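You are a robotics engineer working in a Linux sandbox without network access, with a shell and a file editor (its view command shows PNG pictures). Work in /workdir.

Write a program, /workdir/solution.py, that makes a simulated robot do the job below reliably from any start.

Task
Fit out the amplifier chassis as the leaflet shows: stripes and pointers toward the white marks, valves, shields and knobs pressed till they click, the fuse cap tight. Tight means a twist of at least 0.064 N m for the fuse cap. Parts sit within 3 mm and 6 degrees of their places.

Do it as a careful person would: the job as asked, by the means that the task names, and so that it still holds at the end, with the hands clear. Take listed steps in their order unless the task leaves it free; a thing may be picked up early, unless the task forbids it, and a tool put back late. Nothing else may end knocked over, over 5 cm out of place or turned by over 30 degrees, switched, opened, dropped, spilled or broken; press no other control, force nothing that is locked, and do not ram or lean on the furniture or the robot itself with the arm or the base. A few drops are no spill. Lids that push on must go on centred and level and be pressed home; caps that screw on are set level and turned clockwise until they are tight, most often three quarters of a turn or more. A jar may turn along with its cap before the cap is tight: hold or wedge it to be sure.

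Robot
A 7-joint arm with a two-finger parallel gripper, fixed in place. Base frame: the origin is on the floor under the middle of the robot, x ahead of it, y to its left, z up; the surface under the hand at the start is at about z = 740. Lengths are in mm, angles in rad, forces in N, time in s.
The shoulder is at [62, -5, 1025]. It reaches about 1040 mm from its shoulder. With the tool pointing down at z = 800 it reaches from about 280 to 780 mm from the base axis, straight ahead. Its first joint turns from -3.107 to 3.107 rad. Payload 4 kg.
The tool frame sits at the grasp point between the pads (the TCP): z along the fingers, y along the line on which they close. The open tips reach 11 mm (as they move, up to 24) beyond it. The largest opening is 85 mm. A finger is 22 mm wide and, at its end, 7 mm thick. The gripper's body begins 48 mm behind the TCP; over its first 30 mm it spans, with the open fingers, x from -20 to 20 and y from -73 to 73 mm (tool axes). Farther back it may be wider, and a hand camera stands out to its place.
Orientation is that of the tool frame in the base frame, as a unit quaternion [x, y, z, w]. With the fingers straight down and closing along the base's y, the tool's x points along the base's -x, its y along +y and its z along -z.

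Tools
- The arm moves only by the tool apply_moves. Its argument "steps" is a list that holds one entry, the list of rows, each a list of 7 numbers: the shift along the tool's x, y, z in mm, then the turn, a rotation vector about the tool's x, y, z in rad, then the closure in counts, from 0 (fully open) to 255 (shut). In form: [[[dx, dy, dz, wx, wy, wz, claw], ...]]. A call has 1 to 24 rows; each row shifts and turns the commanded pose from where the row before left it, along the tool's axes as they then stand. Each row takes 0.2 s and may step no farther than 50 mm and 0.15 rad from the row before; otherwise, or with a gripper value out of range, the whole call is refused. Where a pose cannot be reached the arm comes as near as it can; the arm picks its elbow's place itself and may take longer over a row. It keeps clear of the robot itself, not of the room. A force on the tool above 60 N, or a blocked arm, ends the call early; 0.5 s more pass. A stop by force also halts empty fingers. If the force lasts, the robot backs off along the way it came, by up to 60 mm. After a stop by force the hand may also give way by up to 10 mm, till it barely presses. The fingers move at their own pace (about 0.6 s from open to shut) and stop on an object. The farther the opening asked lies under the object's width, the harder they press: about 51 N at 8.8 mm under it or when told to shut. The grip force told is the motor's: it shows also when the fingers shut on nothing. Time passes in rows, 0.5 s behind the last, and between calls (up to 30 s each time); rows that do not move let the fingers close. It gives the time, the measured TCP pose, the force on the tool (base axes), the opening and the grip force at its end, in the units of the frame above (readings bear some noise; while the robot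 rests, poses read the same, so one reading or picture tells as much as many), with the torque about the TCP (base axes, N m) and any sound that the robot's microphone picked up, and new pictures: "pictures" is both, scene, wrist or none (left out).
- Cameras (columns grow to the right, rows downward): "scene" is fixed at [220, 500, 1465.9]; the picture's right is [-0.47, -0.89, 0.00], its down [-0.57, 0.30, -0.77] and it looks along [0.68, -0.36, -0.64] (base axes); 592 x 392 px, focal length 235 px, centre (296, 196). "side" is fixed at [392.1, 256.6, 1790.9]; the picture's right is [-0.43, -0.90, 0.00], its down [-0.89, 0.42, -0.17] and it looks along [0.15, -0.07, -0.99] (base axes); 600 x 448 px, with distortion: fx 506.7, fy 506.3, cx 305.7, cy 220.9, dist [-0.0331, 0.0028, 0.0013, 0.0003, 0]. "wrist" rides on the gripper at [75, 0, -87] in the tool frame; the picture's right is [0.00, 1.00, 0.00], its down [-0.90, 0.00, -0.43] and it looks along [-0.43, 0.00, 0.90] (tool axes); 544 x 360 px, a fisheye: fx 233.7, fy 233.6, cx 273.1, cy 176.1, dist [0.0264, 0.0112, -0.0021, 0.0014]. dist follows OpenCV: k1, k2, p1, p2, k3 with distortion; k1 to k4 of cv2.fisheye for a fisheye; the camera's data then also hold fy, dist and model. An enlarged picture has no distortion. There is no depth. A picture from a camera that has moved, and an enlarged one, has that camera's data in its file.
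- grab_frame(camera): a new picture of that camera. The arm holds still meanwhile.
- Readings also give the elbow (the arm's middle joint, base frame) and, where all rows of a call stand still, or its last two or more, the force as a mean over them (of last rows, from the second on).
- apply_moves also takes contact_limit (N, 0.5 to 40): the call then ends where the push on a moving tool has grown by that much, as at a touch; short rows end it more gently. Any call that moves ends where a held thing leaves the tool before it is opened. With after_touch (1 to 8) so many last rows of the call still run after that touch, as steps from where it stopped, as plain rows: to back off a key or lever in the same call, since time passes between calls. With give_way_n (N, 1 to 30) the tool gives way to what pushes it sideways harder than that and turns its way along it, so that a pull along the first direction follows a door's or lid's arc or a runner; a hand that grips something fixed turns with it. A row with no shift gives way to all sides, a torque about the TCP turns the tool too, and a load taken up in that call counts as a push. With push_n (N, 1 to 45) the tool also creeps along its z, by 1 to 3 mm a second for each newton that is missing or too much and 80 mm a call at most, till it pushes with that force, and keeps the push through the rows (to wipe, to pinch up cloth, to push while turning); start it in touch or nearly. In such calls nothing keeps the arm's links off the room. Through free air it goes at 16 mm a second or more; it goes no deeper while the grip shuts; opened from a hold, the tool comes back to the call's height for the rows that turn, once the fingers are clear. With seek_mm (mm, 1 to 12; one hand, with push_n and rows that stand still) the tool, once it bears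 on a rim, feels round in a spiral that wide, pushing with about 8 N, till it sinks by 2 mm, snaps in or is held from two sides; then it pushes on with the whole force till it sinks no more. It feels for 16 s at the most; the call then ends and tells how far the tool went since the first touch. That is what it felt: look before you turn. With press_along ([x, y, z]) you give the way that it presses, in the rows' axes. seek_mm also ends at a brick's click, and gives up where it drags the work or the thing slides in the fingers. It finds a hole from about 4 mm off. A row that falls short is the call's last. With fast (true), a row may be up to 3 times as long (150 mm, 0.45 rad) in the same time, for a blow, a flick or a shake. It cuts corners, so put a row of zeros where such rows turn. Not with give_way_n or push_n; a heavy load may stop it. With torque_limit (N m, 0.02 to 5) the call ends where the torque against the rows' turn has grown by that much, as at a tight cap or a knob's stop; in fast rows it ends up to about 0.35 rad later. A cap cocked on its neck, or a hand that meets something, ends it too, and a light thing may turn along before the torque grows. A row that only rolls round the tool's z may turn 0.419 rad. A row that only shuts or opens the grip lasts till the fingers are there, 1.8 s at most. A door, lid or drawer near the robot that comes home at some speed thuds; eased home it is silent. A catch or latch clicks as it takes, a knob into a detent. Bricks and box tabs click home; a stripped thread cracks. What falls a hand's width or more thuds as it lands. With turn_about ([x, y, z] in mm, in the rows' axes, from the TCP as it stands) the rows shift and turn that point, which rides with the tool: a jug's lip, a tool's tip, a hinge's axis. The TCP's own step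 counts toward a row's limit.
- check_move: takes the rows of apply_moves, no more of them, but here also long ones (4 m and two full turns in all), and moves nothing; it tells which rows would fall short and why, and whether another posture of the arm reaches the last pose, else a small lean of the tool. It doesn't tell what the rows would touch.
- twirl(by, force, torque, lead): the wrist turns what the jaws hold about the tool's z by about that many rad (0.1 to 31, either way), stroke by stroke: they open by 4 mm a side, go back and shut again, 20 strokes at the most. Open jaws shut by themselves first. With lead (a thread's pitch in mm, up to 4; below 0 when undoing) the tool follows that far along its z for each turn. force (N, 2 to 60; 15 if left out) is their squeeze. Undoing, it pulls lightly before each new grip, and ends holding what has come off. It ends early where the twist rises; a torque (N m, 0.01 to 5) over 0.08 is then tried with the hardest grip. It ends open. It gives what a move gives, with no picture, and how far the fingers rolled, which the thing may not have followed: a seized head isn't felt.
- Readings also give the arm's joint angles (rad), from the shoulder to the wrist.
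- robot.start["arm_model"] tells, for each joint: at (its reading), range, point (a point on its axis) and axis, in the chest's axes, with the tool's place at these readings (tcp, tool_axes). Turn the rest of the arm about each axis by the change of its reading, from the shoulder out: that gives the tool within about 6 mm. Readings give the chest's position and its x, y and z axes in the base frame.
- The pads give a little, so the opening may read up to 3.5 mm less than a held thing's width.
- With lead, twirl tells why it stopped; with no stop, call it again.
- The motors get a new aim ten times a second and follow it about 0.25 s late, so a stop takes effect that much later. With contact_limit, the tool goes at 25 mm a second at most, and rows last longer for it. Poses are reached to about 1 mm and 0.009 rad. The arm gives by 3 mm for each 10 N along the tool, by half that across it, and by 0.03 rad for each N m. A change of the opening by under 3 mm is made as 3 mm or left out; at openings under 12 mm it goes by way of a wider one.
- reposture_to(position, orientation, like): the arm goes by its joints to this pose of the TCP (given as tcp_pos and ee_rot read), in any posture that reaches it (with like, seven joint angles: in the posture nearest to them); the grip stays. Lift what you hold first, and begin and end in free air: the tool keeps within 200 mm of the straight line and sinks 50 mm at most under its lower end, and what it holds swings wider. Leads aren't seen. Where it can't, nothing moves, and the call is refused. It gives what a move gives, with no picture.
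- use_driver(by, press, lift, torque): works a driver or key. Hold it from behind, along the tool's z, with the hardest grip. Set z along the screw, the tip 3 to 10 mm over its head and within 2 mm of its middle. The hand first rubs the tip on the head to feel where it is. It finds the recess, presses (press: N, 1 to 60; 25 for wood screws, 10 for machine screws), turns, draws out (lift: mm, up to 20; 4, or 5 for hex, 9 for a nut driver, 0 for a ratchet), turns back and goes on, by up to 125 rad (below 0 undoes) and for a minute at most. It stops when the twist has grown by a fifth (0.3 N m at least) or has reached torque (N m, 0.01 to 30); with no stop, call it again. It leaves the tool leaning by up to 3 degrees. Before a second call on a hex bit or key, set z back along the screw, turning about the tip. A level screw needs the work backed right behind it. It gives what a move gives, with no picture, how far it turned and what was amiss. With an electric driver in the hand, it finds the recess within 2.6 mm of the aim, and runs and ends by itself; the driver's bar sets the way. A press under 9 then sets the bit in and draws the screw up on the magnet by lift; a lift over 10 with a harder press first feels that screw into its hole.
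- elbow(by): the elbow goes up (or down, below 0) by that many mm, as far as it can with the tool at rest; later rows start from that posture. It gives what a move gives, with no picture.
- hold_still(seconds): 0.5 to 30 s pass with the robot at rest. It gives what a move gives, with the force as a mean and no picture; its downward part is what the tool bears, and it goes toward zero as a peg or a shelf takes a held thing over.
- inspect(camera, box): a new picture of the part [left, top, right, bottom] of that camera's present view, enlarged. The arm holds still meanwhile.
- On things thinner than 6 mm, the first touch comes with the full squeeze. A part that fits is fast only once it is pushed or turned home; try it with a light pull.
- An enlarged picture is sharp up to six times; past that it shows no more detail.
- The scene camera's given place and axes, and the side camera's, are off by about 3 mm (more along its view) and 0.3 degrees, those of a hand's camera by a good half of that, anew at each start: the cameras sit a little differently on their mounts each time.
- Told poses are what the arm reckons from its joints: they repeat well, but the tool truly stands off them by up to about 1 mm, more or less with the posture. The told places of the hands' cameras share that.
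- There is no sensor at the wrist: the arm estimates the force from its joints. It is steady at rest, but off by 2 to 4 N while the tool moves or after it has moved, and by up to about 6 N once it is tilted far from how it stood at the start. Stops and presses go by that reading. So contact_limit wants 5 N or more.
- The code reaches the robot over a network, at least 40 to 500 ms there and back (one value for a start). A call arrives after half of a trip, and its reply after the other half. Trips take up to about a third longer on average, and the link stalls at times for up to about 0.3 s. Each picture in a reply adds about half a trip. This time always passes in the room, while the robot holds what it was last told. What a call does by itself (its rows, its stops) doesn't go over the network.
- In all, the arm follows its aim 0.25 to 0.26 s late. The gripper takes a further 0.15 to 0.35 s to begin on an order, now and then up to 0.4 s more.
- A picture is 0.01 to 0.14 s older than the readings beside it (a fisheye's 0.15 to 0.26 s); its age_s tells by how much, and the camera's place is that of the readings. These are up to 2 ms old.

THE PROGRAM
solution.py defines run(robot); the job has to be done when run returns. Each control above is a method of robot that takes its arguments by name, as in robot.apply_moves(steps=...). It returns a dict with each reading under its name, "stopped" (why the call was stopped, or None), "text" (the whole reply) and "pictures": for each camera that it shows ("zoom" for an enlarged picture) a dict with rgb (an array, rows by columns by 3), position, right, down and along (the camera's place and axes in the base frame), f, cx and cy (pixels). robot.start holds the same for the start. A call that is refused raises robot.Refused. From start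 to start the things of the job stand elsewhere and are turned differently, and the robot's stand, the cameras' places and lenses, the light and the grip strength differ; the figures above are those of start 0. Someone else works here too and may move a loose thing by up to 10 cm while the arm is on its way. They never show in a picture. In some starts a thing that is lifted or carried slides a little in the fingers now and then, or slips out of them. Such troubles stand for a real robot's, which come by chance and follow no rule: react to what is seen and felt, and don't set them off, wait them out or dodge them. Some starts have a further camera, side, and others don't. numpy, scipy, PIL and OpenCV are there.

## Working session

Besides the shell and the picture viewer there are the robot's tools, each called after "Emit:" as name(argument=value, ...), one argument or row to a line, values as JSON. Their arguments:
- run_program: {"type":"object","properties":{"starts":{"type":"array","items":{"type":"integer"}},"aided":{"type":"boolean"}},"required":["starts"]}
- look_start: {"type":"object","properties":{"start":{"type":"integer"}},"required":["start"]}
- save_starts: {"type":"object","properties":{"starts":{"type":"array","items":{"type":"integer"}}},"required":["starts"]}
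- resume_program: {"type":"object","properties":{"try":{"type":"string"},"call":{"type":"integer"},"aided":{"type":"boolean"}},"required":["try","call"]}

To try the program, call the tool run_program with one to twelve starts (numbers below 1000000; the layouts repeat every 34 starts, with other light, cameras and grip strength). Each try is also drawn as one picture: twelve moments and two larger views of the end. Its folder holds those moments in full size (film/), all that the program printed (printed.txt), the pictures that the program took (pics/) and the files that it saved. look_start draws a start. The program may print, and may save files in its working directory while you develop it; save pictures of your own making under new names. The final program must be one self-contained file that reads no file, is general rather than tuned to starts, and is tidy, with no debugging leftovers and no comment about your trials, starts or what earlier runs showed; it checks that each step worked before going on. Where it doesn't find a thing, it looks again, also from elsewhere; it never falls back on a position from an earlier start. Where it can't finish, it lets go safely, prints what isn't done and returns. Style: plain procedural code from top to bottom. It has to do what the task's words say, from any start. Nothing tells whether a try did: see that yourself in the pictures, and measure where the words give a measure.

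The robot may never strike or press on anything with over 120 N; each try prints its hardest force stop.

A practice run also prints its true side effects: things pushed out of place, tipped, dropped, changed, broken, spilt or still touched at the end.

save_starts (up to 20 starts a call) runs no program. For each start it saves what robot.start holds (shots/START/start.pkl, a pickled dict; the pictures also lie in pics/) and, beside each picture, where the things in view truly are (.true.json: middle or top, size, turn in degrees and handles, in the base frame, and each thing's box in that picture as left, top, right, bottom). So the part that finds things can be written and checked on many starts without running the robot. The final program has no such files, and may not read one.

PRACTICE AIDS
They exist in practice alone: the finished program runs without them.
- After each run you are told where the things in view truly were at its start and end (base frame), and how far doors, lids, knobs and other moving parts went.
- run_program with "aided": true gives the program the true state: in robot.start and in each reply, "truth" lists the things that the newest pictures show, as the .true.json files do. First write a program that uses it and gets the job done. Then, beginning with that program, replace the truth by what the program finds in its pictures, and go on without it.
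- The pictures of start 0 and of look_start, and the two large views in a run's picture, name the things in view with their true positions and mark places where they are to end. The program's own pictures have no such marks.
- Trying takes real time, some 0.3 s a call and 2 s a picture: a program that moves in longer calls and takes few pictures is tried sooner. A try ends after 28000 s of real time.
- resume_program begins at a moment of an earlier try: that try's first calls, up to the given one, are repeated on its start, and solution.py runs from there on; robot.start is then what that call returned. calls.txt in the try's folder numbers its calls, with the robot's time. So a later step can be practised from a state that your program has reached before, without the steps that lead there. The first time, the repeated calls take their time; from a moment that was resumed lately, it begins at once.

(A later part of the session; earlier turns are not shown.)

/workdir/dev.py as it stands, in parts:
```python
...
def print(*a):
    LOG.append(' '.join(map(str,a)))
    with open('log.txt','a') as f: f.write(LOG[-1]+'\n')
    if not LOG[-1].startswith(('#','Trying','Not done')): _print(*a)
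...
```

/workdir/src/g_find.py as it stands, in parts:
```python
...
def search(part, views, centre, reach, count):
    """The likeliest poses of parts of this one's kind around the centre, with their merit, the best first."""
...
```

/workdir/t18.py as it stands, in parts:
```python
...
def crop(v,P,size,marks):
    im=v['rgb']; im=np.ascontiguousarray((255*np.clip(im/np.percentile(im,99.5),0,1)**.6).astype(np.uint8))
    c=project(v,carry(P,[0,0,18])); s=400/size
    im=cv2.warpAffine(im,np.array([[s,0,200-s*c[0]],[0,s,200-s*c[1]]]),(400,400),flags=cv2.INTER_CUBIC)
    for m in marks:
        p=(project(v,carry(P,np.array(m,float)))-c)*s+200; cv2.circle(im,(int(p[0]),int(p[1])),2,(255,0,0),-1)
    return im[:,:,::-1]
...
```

```bash
cd /workdir && cp solution.py final_030.py && cp -r src src_bak_031
cat src/a_head.py src/c_arm.py; cat mk.sh dev.py x2.py final.py; cat > solution.py <<'E'
import numpy as np
from scipy.spatial.transform import Rotation
def run(robot):
    r=robot.start
    r=robot.apply_moves(steps=[[[0,0,-30,0,0,0,0]]*2])
    for _ in range(2):
        t=r['time_s']; r=robot.apply_moves(steps=[[[0,0,0,0,0,0,0]]]); print('still',round(r['time_s']-t,2))
    s=1
    for d in (5,10,20,30,40,60,80,120,200,300):
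        p=np.array(r['tcp_pos'])+[0,s*d,0]; s=-s
        t=r['time_s'];q=np.array(r['joint angles'])
        r=robot.reposture_to(position=p.tolist(),orientation=r['ee_rot'],like=r['joint angles'])
        print('shift',d,round(r['time_s']-t,2),(np.array(r['joint angles'])-q).round(2))
    for a in (0.1,0.2,0.4,0.8):
        R=Rotation.from_quat(r['ee_rot'])*Rotation.from_rotvec([0,0,s*a]); s=-s
        t=r['time_s'];q=np.array(r['joint angles'])
        r=robot.reposture_to(position=r['tcp_pos'],orientation=R.as_quat().tolist(),like=r['joint angles'])
        print('roll',a,round(r['time_s']-t,2),(np.array(r['joint angles'])-q).round(2))
    for a in (0.1,0.2,0.4,0.8):
        R=Rotation.from_quat(r['ee_rot'])*Rotation.from_rotvec([0,s*a,0]); s=-s
        t=r['time_s'];q=np.array(r['joint angles'])
        r=robot.reposture_to(position=r['tcp_pos'],orientation=R.as_quat().tolist(),like=r['joint angles'])
        print('pitch',a,round(r['time_s']-t,2),(np.array(r['joint angles'])-q).round(2))
    print(r['text'])
E
```

```text
"""Fits out the amplifier chassis: big valves, small valves, shields, fuse, fuse cap, knobs.

The things are found by fitting models of their edges and colours to pictures from the hand's camera. Each part is
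then grasped (and put down and grasped anew if it lies the wrong way), measured in the hand, and pressed into its
seat till it clicks. The cap is screwed on till it is tight. A step that fails is tried again after a new look.

Lengths are in mm, angles in rad, forces in N. A pose is a 4x4 matrix. A part's frame has its origin under its foot,
z along its axis, and its stripe or pointer toward -y, which is also where the chassis has its white marks.
"""
import cv2
import numpy as np
from scipy import ndimage, optimize
from scipy.spatial.transform import Rotation

X, Y, Z = np.eye(3)
DEG = np.pi / 180
state = {}  # all that is known of the robot and the things; see begin()


class Trouble(Exception):
    """A step didn't go as planned."""


# ---------------------------------------------------------------- poses

def unit(v):
    v = np.asarray(v, float)
    return v / np.maximum(np.linalg.norm(v, axis=-1, keepdims=True), 1e-9)


def turn(vector):
    return Rotation.from_rotvec(np.array(vector, float)).as_matrix()


def spin(angle, axis=Z):
    return turn(np.multiply.outer(angle, axis))


def pose(position=(0, 0, 0), axes=np.eye(3)):
    position, axes = np.asarray(position, float), np.asarray(axes, float)
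    T = np.zeros(np.broadcast_shapes(position.shape[:-1], axes.shape[:-2]) + (4, 4))
    T[..., :3, :3], T[..., :3, 3], T[..., 3, 3] = axes, position, 1
    return T


def inverse(T):
    R = np.swapaxes(T[..., :3, :3], -1, -2)
    return pose(-(R @ T[..., :3, 3:])[..., 0], R)


def carry(T, points):
    """The points of a frame in the frame above it."""
    points = np.asarray(points, float)
    if points.ndim == 1:
        return T[..., :3, :3] @ points + T[..., :3, 3]
    return points @ np.swapaxes(T[..., :3, :3], -1, -2) + T[..., None, :3, 3]


def shifted(T, shift):
    return pose(T[..., :3, 3] + shift, T[..., :3, :3])


def axes_from(y, z):
    z = unit(z)
    x = unit(np.cross(y, z))
    return np.stack(np.broadcast_arrays(x, np.cross(z, x), z), -1)


def angle_between(a, b):
    return np.arccos(np.clip(np.sum(unit(a) * unit(b), -1), -1, 1))


def heading(angle):
    angle = np.asarray(angle, float)
    return np.stack([np.cos(angle), np.sin(angle), 0 * angle], -1)


def wrap(angle):
    return (angle + np.pi) % (2 * np.pi) - np.pi


def grid(*ranges):
    return np.stack(np.meshgrid(*ranges, indexing='ij'), -1).reshape(-1, len(ranges)).astype(float)


# ---------------------------------------------------------------- the arm's and the hand's shape

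UPPER_ARM, FOREARM, HAND = 420.8, 314.4, 309.5
JOINT_LIMIT = np.array([3.05, 2.2, 3.05, 2.53, 3.05, 2.04, 3.05])
JOINT_AXES = (Z, Y, -Z, Y, -Z, Y, -Z)
JOINT_STIFFNESS = np.array([2e6] * 4 + [5e5] * 3)
TOOL_AXES = np.diag([-1.0, -1.0, 1.0])


def arm_shape(joints):
    """Tool pose, elbow and wrist for joint angles."""
    joints = np.atleast_2d(joints)
    R, frames = np.eye(3), []
    for i, axis in enumerate(JOINT_AXES):
        R = R @ spin(joints[:, i], axis)
        frames.append(R)
    elbow = state['shoulder'] + UPPER_ARM * frames[2][:, :, 2]
    wrist = elbow + FOREARM * frames[4][:, :, 2]
    return pose(wrist + HAND * R[:, :, 2], R @ TOOL_AXES), elbow, wrist


def arm_joints(tools, swivel, flip):
    """Joint angles for tool poses, and how far (rad) they stay from limits and from a stretched arm."""
    w = tools[:, :3, 3] - HAND * tools[:, :3, 2] - state['shoulder']
    bend = (np.sum(w * w, 1) - UPPER_ARM ** 2 - FOREARM ** 2) / (2 * UPPER_ARM * FOREARM)
    q4 = np.arccos(np.clip(bend, -1, 1))
    q3 = swivel + 0 * q4
    ahead, aside = FOREARM * np.sin(q4) * np.cos(q3), -FOREARM * np.sin(q4) * np.sin(q3)
    spare = w[:, 0] ** 2 + w[:, 1] ** 2 - aside ** 2
    out = np.sqrt(np.maximum(spare, 1))
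    q2 = np.arctan2(out, w[:, 2]) - np.arctan2(ahead, UPPER_ARM + FOREARM * np.cos(q4))
    q1 = wrap(np.arctan2(w[:, 1], w[:, 0]) - np.arctan2(aside, out))
    R = spin(q1) @ spin(q2, Y) @ spin(-q3) @ spin(q4, Y)
    M = np.swapaxes(R, 1, 2) @ tools[:, :3, :3] @ TOOL_AXES
    q6 = flip * np.arccos(np.clip(M[:, 2, 2], -1, 1))
    q5 = -np.arctan2(flip * M[:, 1, 2], flip * M[:, 0, 2])
    q7 = -np.arctan2(flip * M[:, 2, 1], -flip * M[:, 2, 0])
    joints = np.stack([q1, q2, q3, q4, q5, q6, q7], 1)
    slack = np.minimum((JOINT_LIMIT - abs(joints)).min(1), q4 - 0.2)
    return joints, np.minimum(np.minimum(slack, abs(q6) - 0.1), (out - 120) / 300)


def give_of(joints, force):
    """How far the tool gives way, as a shift and a turn, under a force on it."""
    tools = arm_shape(joints + 1e-4 * np.eye(8, 7, -1))[0]
    axes = tools[0, :3, :3]
    slopes = np.c_[(tools - tools[0])[1:, :3, 3], Rotation.from_matrix(tools[1:, :3, :3] @ axes.T).as_rotvec()] / 1e-4
    return (slopes[:, :3] @ force / JOINT_STIFFNESS) @ slopes + np.r_[axes @ (force @ axes * (0.15, 0.15, 0.3)), 0, 0, 0]


def tip_reach(width):
    """How far the finger tips reach beyond the TCP."""
    return np.sqrt(57.5 ** 2 - (width / 2 - 5.7) ** 2) - 33


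def hand_spheres(width):
    """Centres and radii of spheres that cover the hand, and which of them are the finger ends."""
    half, tip = width / 2, tip_reach(width)
    across = np.linspace(-10.5, 10.5, 5)
    ends = [(x, half + y, tip - z, 0.5) for x in across for y, z in ((0.5, 0.5), (6.5, 0.5), (0.5, 8), (0.5, 17))]
    ends += [(x, half + 10, tip - z, 3.5) for x in (-7, 0, 7) for z in (10.5, 18, 26, 33)]
    ends += [(x, half + 3.5, tip - z, 3.5) for x in (-7.5, 7.5) for z in (4, 11, 18, 25, 33)]
    spring, pivot = np.array([13.2, -77.5]), np.array([half + 7.5, tip - 44.5])
    knuckle, swing = pivot + (18, -6.5), 0.8 * (1 - width / 85)
    driver = np.array([30.6 + 32 * np.cos(swing - 0.19), -83.5 + 32 * np.sin(swing - 0.19)])
    links = [(x, *(pivot + t * (spring - pivot)), 6) for x in (-13.5, 0, 13.5) for t in (0, 0.17, 0.34, 0.55)]
    links += [(x, *(pivot + knuckle) / 2, 6) for x in (-7.5, 7.5)]
    links += [(x, *(knuckle + t * (driver - knuckle)), 7.5) for x in (-7, 7) for t in np.linspace(0, 1, 6)]
    links += [(x, 11, -58, 10) for x in (-9, 9)] + [(0, 23, -68, 19), (0, 38, -80, 15), (52, 24, -151, 25)]
    links += [(x, 10, z, 9) for x, z in ((74, -96), (90, -103), (80, -111))]
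    body = [(0, 0, z, 41) for z in (-110, -135, -165, -200, -235)]
    body += [(0, 0, -85, 27), (52, 0, -115, 13), (52, 0, -151, 25), (0, 0, -270, 50), (0, 0, -310, 58)]
    side = np.array(ends + links)
    spheres = np.vstack([side, side * (1, -1, 1, 1), body])
    is_end = np.r_[np.tile(np.arange(len(side)) < len(ends), 2), np.zeros(len(body), bool)]
    return spheres[:, :3], spheres[:, 3], is_end


def finger_solids(width):
    half, tip = width / 2, tip_reach(width)
    return [block(-x, x, *sorted(side * (half + np.array(ys))), tip - far, tip - near) for side in (1, -1)
            for x, ys, near, far in ((11.5, (-0.3, 8), -0.5, 38), (11.5, (5, 15), 6, 45), (20, (-2, 32), 37, 70))
            ] + [block(-21, 21, -62, 62, -100, -50)]


def load_spheres(width):
    """The hand together with the part in it."""
    centres, radii, _ = hand_spheres(width)
    if state['held'] is not None:
        points = carry(state['grip'], skin(state['held']['kind']))
        centres, radii = np.vstack([centres, points]), np.r_[radii, np.zeros(len(points))]
    return centres, radii


def arm_clearance(joints, solids):
    """The least gap between the arm's links and the solids, and between the hand and the arm's own column."""
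    tools, elbow, wrist = arm_shape(joints)
    t = np.linspace(0, 1, 7)[:, None, None]
    links = np.concatenate([elbow + t * (wrist - elbow), elbow + 0.6 * t * (state['shoulder'] - elbow)])
    gaps = np.min([distance(links, solid).min(0) for solid in solids], 0) - 58
    column = drum(60, 0, state['shoulder'][2] + 70, *state['shoulder'][:2])
    return np.minimum(gaps, distance(wrist + t * (tools[:, :3, 3] - wrist), column).min(0) - 110)


def best_joints(tools, solids, rise=0.0, near=None):
    """For each tool pose the best posture that also reaches it raised by rise and drawn back, and that posture's merit.

    The merit is 0 at best and -inf where there is no such posture.
    """
    best, merit = np.zeros((len(tools), 7)), np.full(len(tools), -np.inf)
    for swivel, flip in grid((0, 0.45, -0.45, 0.9, -0.9), (1, -1)):
        joints, slack = arm_joints(tools, swivel, flip)
        for others, allowance in ((shifted(tools, rise * Z), 0), (tools @ pose(-40 * Z), 0.04)) if rise else ():
            postures, spare = arm_joints(others, swivel, flip)
            slack = np.where(abs(postures - joints).max(1) < 0.9, np.minimum(slack, spare + allowance), -1)
        score = -0.6 * abs(swivel) - 4 * np.maximum(0.3 - slack, 0)
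        if near is not None:
            score = score - 0.15 * abs(joints - near).sum(1)
        better = np.flatnonzero((slack > 0.06) & (score > merit))
        if len(better):
            better = better[arm_clearance(joints[better], solids) > 12]
            best[better], merit[better] = joints[better], score[better]
    return best, merit
cat src/*.py dev.py > solution.py
[ -n "$1" ] && echo "RESUME='$1'" >> solution.py
[ -n "$2" ] && cat $2 >> solution.py
python3 -m py_compile solution.py

import pickle,time,os,cProfile,pstats,resource
np.set_printoptions(precision=2,suppress=True,linewidth=200)
LOG=[]; CALLS=[0]; T0=time.time(); _print=print
class DevStop(BaseException): pass
def print(*a):
    LOG.append(' '.join(map(str,a)))
    with open('log.txt','a') as f: f.write(LOG[-1]+'\n')
    if not LOG[-1].startswith(('#','Trying','Not done')): _print(*a)
def fmt(a):
    if isinstance(a,np.ndarray) and a.shape==(4,4): return '<%.1f %.1f %.1f z(%.2f %.2f %.2f) yaw%.1f>'%(*a[:3,3],*a[:3,2],np.arctan2(a[1,0],a[0,0])/DEG)
    if isinstance(a,(float,np.floating)): return '%.2f'%a
    if isinstance(a,tuple): return ','.join(map(str,a))
    return str(a)[:90]
def note(tag,*a):
    n=len(LOG)
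    if a and isinstance(a[-1],list) and a[-1] and isinstance(a[-1][0],dict):
        V=a[-1]; a=a[:-1]; kind='chassis' if tag=='chassis' else a[0]; T=a[-1]; ims=[]
        for v in V:
            im=v['rgb']; im=np.ascontiguousarray((255*np.clip(im/np.percentile(im[::4,::4],99.5),0,1)**.8).astype(np.uint8))
            local,asp=aspect_in(v,kind,T[None]); px,sh=in_view(v,carry(local[0],aspects(kind)[0][asp[0]][:,:3]))
            for p,s in zip(px,sh):
                if abs(p).max()<5000: cv2.circle(im,tuple(int(round(x*8)) for x in p),11,(0,255,255) if s else (255,0,255),-1,cv2.LINE_AA,3)
            ims.append(cv2.resize(im,(400,400),interpolation=cv2.INTER_AREA))
        cv2.imwrite('n%03d.jpg'%n,np.hstack(ims)[:,:,::-1])
        pickle.dump(dict(tag=tag,kind=kind,pose=T,grey=state['grey'],grip=state.get('grip'),views=[{k:(x.astype(np.uint8) if k=='rgb' else x.astype(np.float16) if k=='depth' else x) for k,x in v.items() if k not in('lines','tints','busy')} for v in V]),open('n%03d.pkl'%n,'wb'))
    print('#%d c%d t%.0f r%.0f/%.0f'%(n,CALLS[0],state['reply']['time_s'],time.time()-T0,time.process_time()),tag,*map(fmt,a))
def checkpoint():
    pickle.dump({k:v for k,v in state.items() if k not in('robot','aspects','grasps','reply')},open('cp%03d.pkl'%CALLS[0],'wb'))
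    note('checkpoint',resource.getrusage(0).ru_maxrss//1024)
def restore():
    robot=state['robot']; t0=robot.start['time_s']
    class W:
        Refused=robot.Refused; start=robot.start
        def __getattr__(s,n):
            def f(**k):
                if state['reply']['time_s']>t0+CAP or time.time()-T0>REAL or os.path.exists('/workdir/STOP'): raise DevStop()
                if n!='check_move': CALLS[0]+=1
                try: r=getattr(robot,n)(**k)
                except robot.Refused as e: note('REFUSED',n,str(e)[:90],joints_now(),np.array(k.get('like',[]))); raise
                if r.get('stopped') and not any(w in r['stopped'] for w in('as much as was asked','it sank','twist')): note('STOP',n,r['stopped'],np.array(r['tcp_pos']),np.array(r['ft_force']),np.array(r['joint angles']))
                if r.get('heard') and r['heard']!='snap': note('HEARD',r['heard'])
                return r
            return f
    state['robot']=W()
    if RESUME and t0>0:
        R=min(RESUME.split(','),key=lambda f:np.linalg.norm(pickle.load(open(f,'rb'))['tool']-state['tool']))
        keep=pickle.load(open(R,'rb')); keep.pop('tool'); state.update(keep); [p.setdefault('misses',[]) for p in state['parts']]; CALLS[0]=int(R.split('cp')[-1][:-4])
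        return True
    return False
_run=run
def run(robot):
    P=cProfile.Profile()
    if RESUME and robot.start['time_s']>0:
        S0=pickle.load(open('/workdir/shots/0/start.pkl','rb')); robot.start['pictures']=S0['pictures']
        for k in ('arm_model','chest position'): robot.start.setdefault(k,S0[k])
    try: P.runcall(_run,robot) if PROFILE else _run(robot)
    except DevStop: print('Stopping: dev cap.')
    if PROFILE: P.dump_stats('prof.out')
    print('open:',' '.join(s['kind'] for s in state['seats'] if not s['done']),'t%.0f'%state['reply']['time_s'])
RESUME=None; CAP=3600; REAL=5400; PROFILE=False; ONLY=None
CAP=3300; REAL=4500
"""Builds the tidy program (final_solution.py) from src/."""
import glob,re,ast
text=''.join(open(f).read() for f in sorted(glob.glob('/workdir/src/*.py')))
out=[]
for line in text.split('\n'):
    s=line.strip()
    if s.startswith(('note(','checkpoint()','pickle.dump(','if ONLY')) or re.match(r'if .*: note\(',s): continue
    out.append(line)
text='\n'.join(out).replace("        if not restore():\n            survey()\n","        survey()\n")
tree=ast.parse(text)
for w in ('note','ONLY','pickle','checkpoint','restore','open('): 
    hits=[l for l in text.split('\n') if re.search(r'\b'+re.escape(w),l) and 'is_open' not in l]
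    if hits: print(w,hits)
defined=[n.name for n in tree.body if isinstance(n,ast.FunctionDef)]+[t.id for n in tree.body if isinstance(n,ast.Assign) for x in n.targets for t in ast.walk(x) if isinstance(t,ast.Name)]
used=[n.id for n in ast.walk(tree) if isinstance(n,ast.Name) and isinstance(n.ctx,ast.Load)]
print('unused:',[d for d in defined if d not in used and d!='run'])
import builtins
for f in tree.body:
    if isinstance(f,ast.FunctionDef):
        st={n.id for n in ast.walk(f) if isinstance(n,ast.Name) and isinstance(n.ctx,ast.Store)}; ld={n.id for n in ast.walk(f) if isinstance(n,ast.Name) and isinstance(n.ctx,ast.Load)}
        args={a.arg for n in ast.walk(f) if isinstance(n,ast.arguments) for a in n.args+[x for x in (n.vararg,n.kwarg) if x]}
        inner={n.name for n in ast.walk(f) if isinstance(n,(ast.FunctionDef,ast.ExceptHandler))}
        if (st|args)-ld-{'_'}: print('unused in',f.name,(st|args)-ld-{'_'})
        miss=ld-st-args-inner-set(defined)-set(dir(builtins))-{'np','cv2','ndimage','optimize','Rotation','Trouble'}
        if miss: print('UNDEFINED in',f.name,miss)
open('/workdir/final_solution.py','w').write(text); print(len(text.split('\n')),'lines; longest',max(map(len,text.split('\n'))))
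```

Emit:
run_program(
  starts=[0],
  aided=true,
)

```text
start 0: the program ran to its end; ended at 38 s after 21 calls; force stops 0; side effects: none; picture: runs/032_start0/film.png
truly, at the start (base frame, mm): amplifier chassis middle [658.0, 188.0, 789.0], turned -92.0 degrees; power valve middle [660.0, 442.0, 793.0], turned -90.0 degrees; power valve middle [617.0, 375.0, 755.0], turned -94.0 degrees; rectifier valve middle [728.0, 442.0, 800.0], turned -90.0 degrees; preamp valve middle [660.0, 508.0, 783.0], turned -90.0 degrees; valve shield middle [621.0, -39.0, 761.0], turned 109.0 degrees; preamp valve middle [670.0, 382.0, 764.0], turned -110.0 degrees; valve shield middle [540.0, -104.0, 760.0], turned 180.0 degrees; preamp valve middle [592.0, 442.0, 783.0], turned -90.0 degrees; valve shield middle [757.0, -40.0, 761.0], turned 18.0 degrees; pointer knob middle [531.0, -153.0, 752.0], turned -123.0 degrees; pointer knob middle [654.0, -165.0, 752.0], turned -23.0 degrees; fuse cap middle [747.0, -162.0, 749.0], turned 66.0 degrees; shield board middle [660.0, -85.0, 749.0], turned -90.0 degrees
truly, at the end (base frame, mm): amplifier chassis middle [658.0, 188.0, 789.0], turned -92.0 degrees; power valve middle [660.0, 442.0, 793.0], turned -90.0 degrees; power valve middle [617.0, 375.0, 755.0], turned -94.0 degrees; rectifier valve middle [728.0, 442.0, 800.0], turned -90.0 degrees; preamp valve middle [660.0, 508.0, 783.0], turned -90.0 degrees; valve shield middle [621.0, -39.0, 761.0], turned 109.0 degrees; preamp valve middle [670.0, 382.0, 764.0], turned -110.0 degrees; valve shield middle [540.0, -104.0, 760.0], turned 180.0 degrees; preamp valve middle [592.0, 442.0, 783.0], turned -90.0 degrees; valve shield middle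 [757.0, -40.0, 761.0], turned 18.0 degrees; pointer knob middle [531.0, -153.0, 752.0], turned -123.0 degrees; pointer knob middle [654.0, -165.0, 752.0], turned -23.0 degrees; fuse cap middle [747.0, -162.0, 749.0], turned 66.0 degrees; shield board middle [660.0, -85.0, 749.0], turned -90.0 degrees
still 1.2
still 1.2
shift 5 1.3 [ 0.01 -0.    0.    0.    0.   -0.   -0.01]
shift 10 1.2 [-0.02  0.    0.   -0.01 -0.    0.    0.02]
shift 20 1.3 [ 0.05 -0.01 -0.    0.01  0.01 -0.01 -0.04]
shift 30 1.5 [-0.07  0.01  0.   -0.01 -0.01  0.01  0.06]
shift 40 1.4 [ 0.09 -0.01 -0.    0.02  0.01 -0.01 -0.09]
shift 60 1.7 [-0.14  0.02  0.   -0.03 -0.02  0.01  0.13]
shift 80 1.8 [ 0.18 -0.02 -0.01  0.03  0.02 -0.02 -0.17]
shift 120 2.0 [-0.26  0.05  0.03 -0.07 -0.05  0.04  0.26]
shift 200 2.3 [ 0.42 -0.04 -0.02  0.05  0.03 -0.03 -0.42]
shift 300 2.9 [-0.66  0.13  0.02 -0.2  -0.1   0.1   0.61]
roll 0.1 1.4 [ 0.01  0.    0.02  0.   -0.01  0.   -0.09]
roll 0.2 1.6 [-0.06 -0.02 -0.13 -0.01  0.07 -0.02  0.15]
roll 0.4 2.1 [ 0.13  0.08  0.35  0.01 -0.2   0.07 -0.27]
roll 0.8 3.0 [-0.16 -0.09 -0.4  -0.01  0.24 -0.08  0.64]
pitch 0.1 1.5 [ 0.03  0.05  0.02 -0.08  0.05  0.07 -0.03]
pitch 0.2 1.7 [-0.06 -0.1  -0.04  0.17 -0.11 -0.15  0.08]
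pitch 0.4 2.1 [ 0.07  0.22  0.03 -0.36  0.23  0.33 -0.13]
pitch 0.8 3.1 [-0.49 -0.38 -0.46  0.65 -0.41 -0.63  0.33]
time_s: 37.4
tcp_pos: [540.1, -231.8, 1072.7]
ee_rot: [-0.235, 0.94, 0.058, 0.239]
ft_force: [0.1, 0.6, -1.1]
ft_torque: [-0.16, -0.08, -0.14]
gripper_width: 85.1
grasp_force: 0.1
joint angles: [-0.581, 0.375, 0.195, 1.429, -0.579, 1.225, -1.724]
elbow: [187.0, -89.9, 1415.8]
chest position: [0.0, -0.0, 1024.6]
chest axes: [[1.0, 0.0, 0.0], [0.0, 1.0, 0.0], [0.0, 0.0, 1.0]]
```

```bash
cd /workdir && cp final_030.py solution.py && md5sum solution.py
```

```text
3e9c01298faa594b249a64e44adcf241  solution.py
```

```bash
cd /workdir && cat > slips3.py <<'E'
import glob,re,collections
R=collections.defaultdict(list)
for f in sorted(glob.glob('runs/02*_start*/log.txt')+glob.glob('runs/019_start*/log.txt')):
    last=None; plan=None
    for l in open(f):
        m=re.search(r' plan (\w+) \S+ \S+ (<.*>)',l)
        if m: plan=m.group(2)
        m=re.search(r'gripped (\w+) ([\d.]+) ([\d.]+)',l)
        if m:
            k,g,w=m.group(1),float(m.group(2)),float(m.group(3))
            if w-3.6<g<w+3:
                last=[g,False,plan,f.split('/')[1]]; R[(k,w)].append(last)
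        if 'slipped out' in l and last: last[1]=True; last=None
for key in [('knob',9.4),('knob',30.5),('cap',18.3)]:
    print(key)
    print(' held',sorted(collections.Counter(x[0] for x in R[key] if not x[1]).items()))
    print(' slip',[x[0] for x in R[key] if x[1]])
    if key[0]=='knob':
        C=collections.defaultdict(lambda:[0,0])
        for x in R[key]:
            p=re.sub(r'yaw.*','',x[2]).replace('-0.00','0.00').replace('-0.0 ','0.0 '); C[p][0]+=1; C[p][1]+=x[1]
        for p,c in sorted(C.items(),key=lambda e:-e[1][0]): print('   ',p,c)
E
python3 slips3.py
```

```text
('knob', 9.4)
 held [(9.1, 1), (9.2, 1), (9.3, 2), (9.7, 1), (9.9, 2), (10.2, 2), (10.3, 11), (10.4, 33), (10.5, 19), (10.6, 2)]
 slip [10.4, 10.3, 10.5, 10.6]
    <0.0 11.5 36.0 z(0.00 -0.26 -0.97)  [42, 4]
    <0.0 4.2 39.0 z(0.00 0.00 -1.00)  [9, 0]
    <0.0 10.5 39.0 z(0.00 -0.26 -0.97)  [8, 0]
    <0.0 16.2 30.5 z(0.00 0.00 -1.00)  [4, 0]
    <0.0 -13.0 36.2 z(0.00 0.50 -0.87)  [4, 0]
    <0.0 -12.1 36.0 z(0.00 0.26 -0.97)  [2, 0]
    <0.0 14.5 39.0 z(0.00 -0.26 -0.97)  [2, 0]
    <0.0 -3.1 39.0 z(0.00 0.26 -0.97)  [1, 0]
    <0.0 6.5 39.0 z(0.00 -0.26 -0.97)  [1, 0]
    <0.0 2.5 41.0 z(0.00 -0.26 -0.97)  [1, 0]
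    <0.0 16.2 34.0 z(0.00 0.00 -1.00)  [1, 0]
    <0.0 19.4 36.2 z(0.00 -0.50 -0.87)  [1, 0]
    <0.0 -18.0 32.7 z(0.00 0.50 -0.87)  [1, 0]
    <0.0 -15.1 34.6 z(0.00 0.71 -0.71)  [1, 0]
('knob', 30.5)
 held [(30.7, 5), (30.8, 30), (31.1, 1), (31.2, 9), (31.4, 1)]
 slip [30.8, 30.8, 30.8]
    <20.0 -3.4 25.3 z(-0.71 0.00 -0.71)  [15, 2]
    <-20.0 -3.4 25.3 z(0.71 0.00 -0.71)  [7, 1]
    <-5.4 -3.4 36.0 z(0.50 0.00 -0.87)  [4, 0]
    <-13.5 -3.4 31.3 z(0.71 0.00 -0.71)  [4, 0]
    <-0.8 -3.4 36.4 z(0.26 0.00 -0.97)  [4, 0]
    <-10.4 -3.4 33.0 z(0.50 0.00 -0.87)  [3, 0]
    <23.2 -3.4 17.4 z(-0.97 0.00 0.26)  [3, 0]
    <21.2 -3.4 10.4 z(-0.97 0.00 0.26)  [3, 0]
    <0.0 -3.4 35.2 z(0.00 0.00 -1.00)  [2, 0]
    <-13.9 -3.4 31.0 z(0.50 0.00 -0.87)  [1, 0]
    <-8.5 -3.4 33.3 z(0.71 0.00 -0.71)  [1, 0]
    <-5.8 -3.4 34.4 z(0.26 0.00 -0.97)  [1, 0]
    <-21.2 -3.4 10.4 z(0.97 0.00 0.26)  [1, 0]
('cap', 18.3)
 held [(17.6, 1), (17.9, 2), (18.0, 2), (18.2, 1), (18.3, 4), (18.4, 5), (18.5, 7), (18.6, 1), (18.7, 4), (18.8, 10), (18.9, 8)]
 slip [18.8, 18.3, 18.7]
```

```bash
cd /workdir && cat > ends.py <<'E'
import sys,glob,os
from PIL import Image, ImageDraw
run=sys.argv[1]; starts=sys.argv[2:]
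W=Image.new('RGB',(1280,400*((len(starts)+1)//2)))
for k,s in enumerate(starts):
    im=Image.open('runs/%s_start%s/film.png'%(run,s)).convert('RGB').crop((0,600,640,1000))
    ImageDraw.Draw(im).text((22,4),s,fill=(255,255,255)); W.paste(im,(640*(k%2),400*(k//2)))
W.save('tmp/ends.png')
rows=[]
for s in starts:
    d='runs/%s_start%s'%(run,s)
    calls=[l.split() for l in open(d+'/calls.txt')]
    ins=[int(c[0]) for c in calls if c[3]=='inspect']
    fs=sorted(glob.glob(d+'/pics/*_zoom.png'),key=lambda f:int(os.path.basename(f).split('_')[0]))
    tw=[int(c[0]) for c in calls if c[3]=='twirl']
    import numpy as np, json
    def red(f):
        a=np.asarray(Image.open(f).convert('RGB').resize((64,64))).astype(float)[16:48,16:48]
        return ((a[...,0]>2.2*a[...,1]+10)&(a[...,0]>2.2*a[...,2]+10)).mean()
    if tw: last=max(i for i,c in enumerate(ins) if c<tw[0])
    else:
        gaps=[(b-a,i) for i,(a,b) in enumerate(zip(ins,ins[1:]))]; last=max(gaps)[1]
    rows.append((s,fs[last-13:last+1]))
W=Image.new('RGB',(14*125,125*len(rows)))
for r,(s,fs) in enumerate(rows):
    for c,f in enumerate(fs):
        im=Image.open(f).convert('RGB').resize((125,125),Image.LANCZOS).point(lambda v:min(255,int(255*(v/255)**0.7)))
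        ImageDraw.Draw(im).text((2,2),s+' '+os.path.basename(f)[:-9],fill=(255,255,0)); W.paste(im,(125*c,125*r))
W.save('tmp/fuses.png')
E
python3 ends.py 031 279 280 281 282 283 284 285
```

```text
(no output)
```

View /workdir/tmp/ends.png

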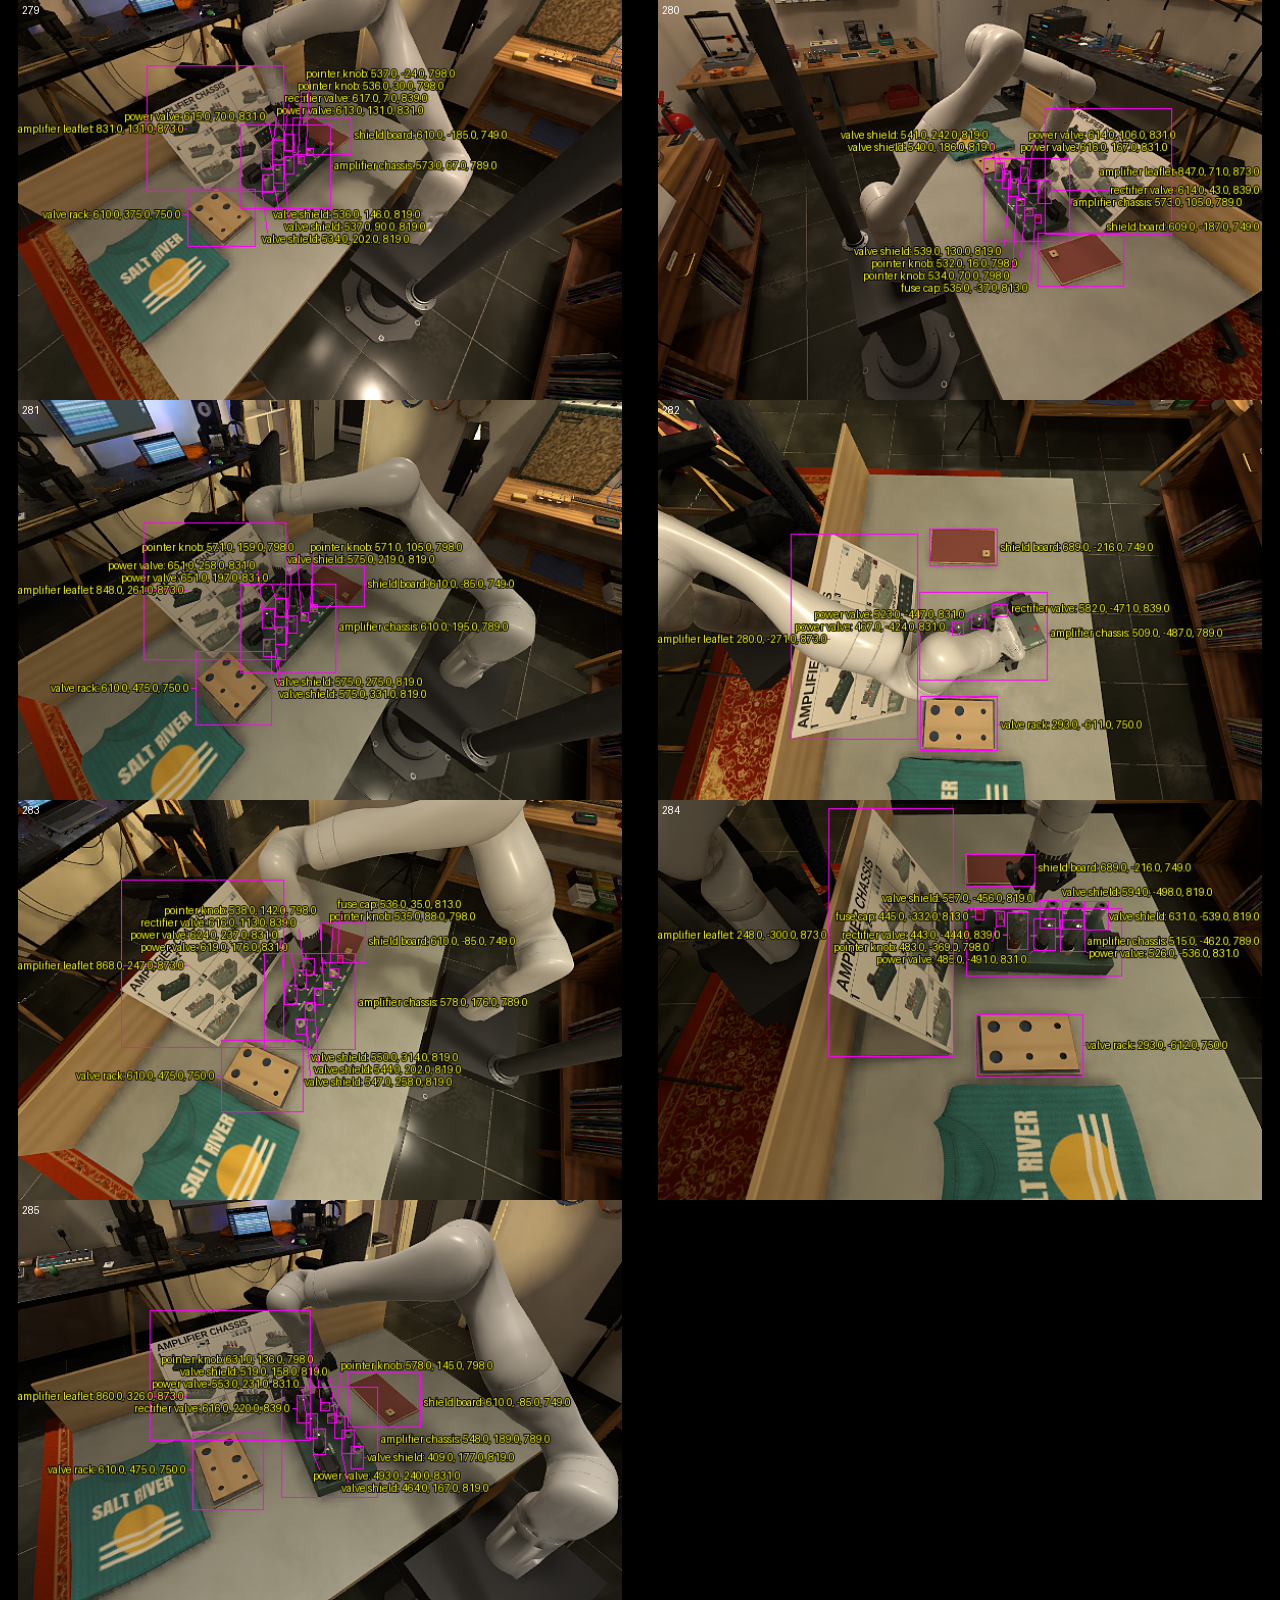

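View /workdir/tmp/fuses.png

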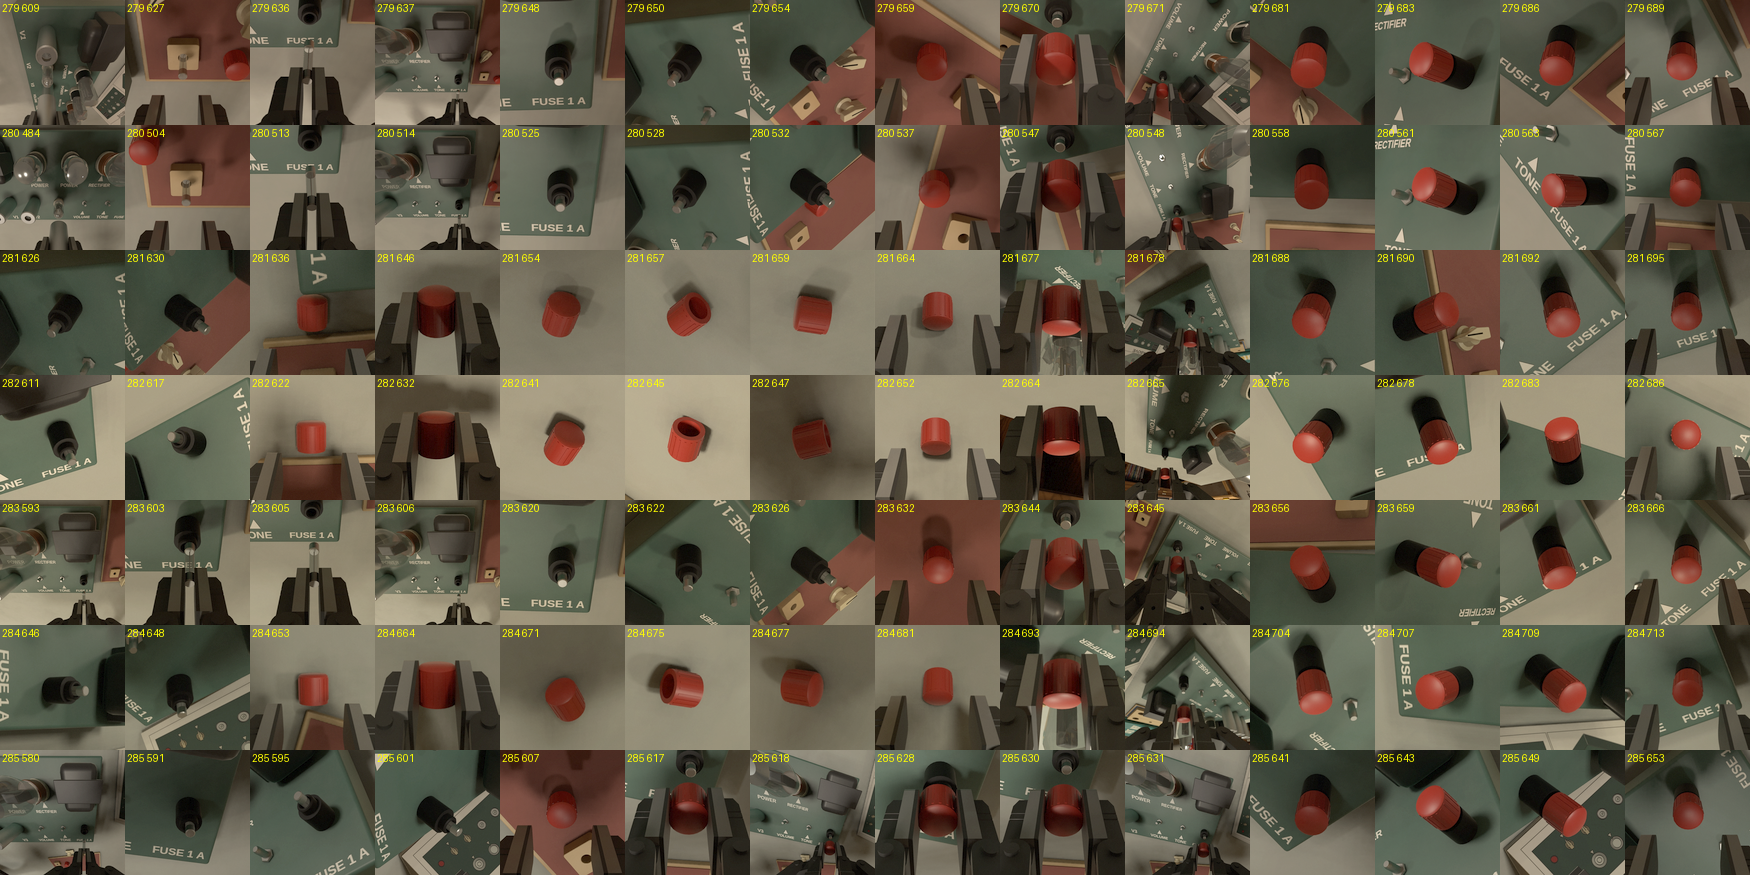

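```bash
cd /workdir && md5sum solution.py final_030.py && ls STOP 2>/dev/null; df -h /workdir | tail -1
```

```text
3e9c01298faa594b249a64e44adcf241  solution.py
3e9c01298faa594b249a64e44adcf241  final_030.py
/dev/vda        252G   16G   66G  19% /
```

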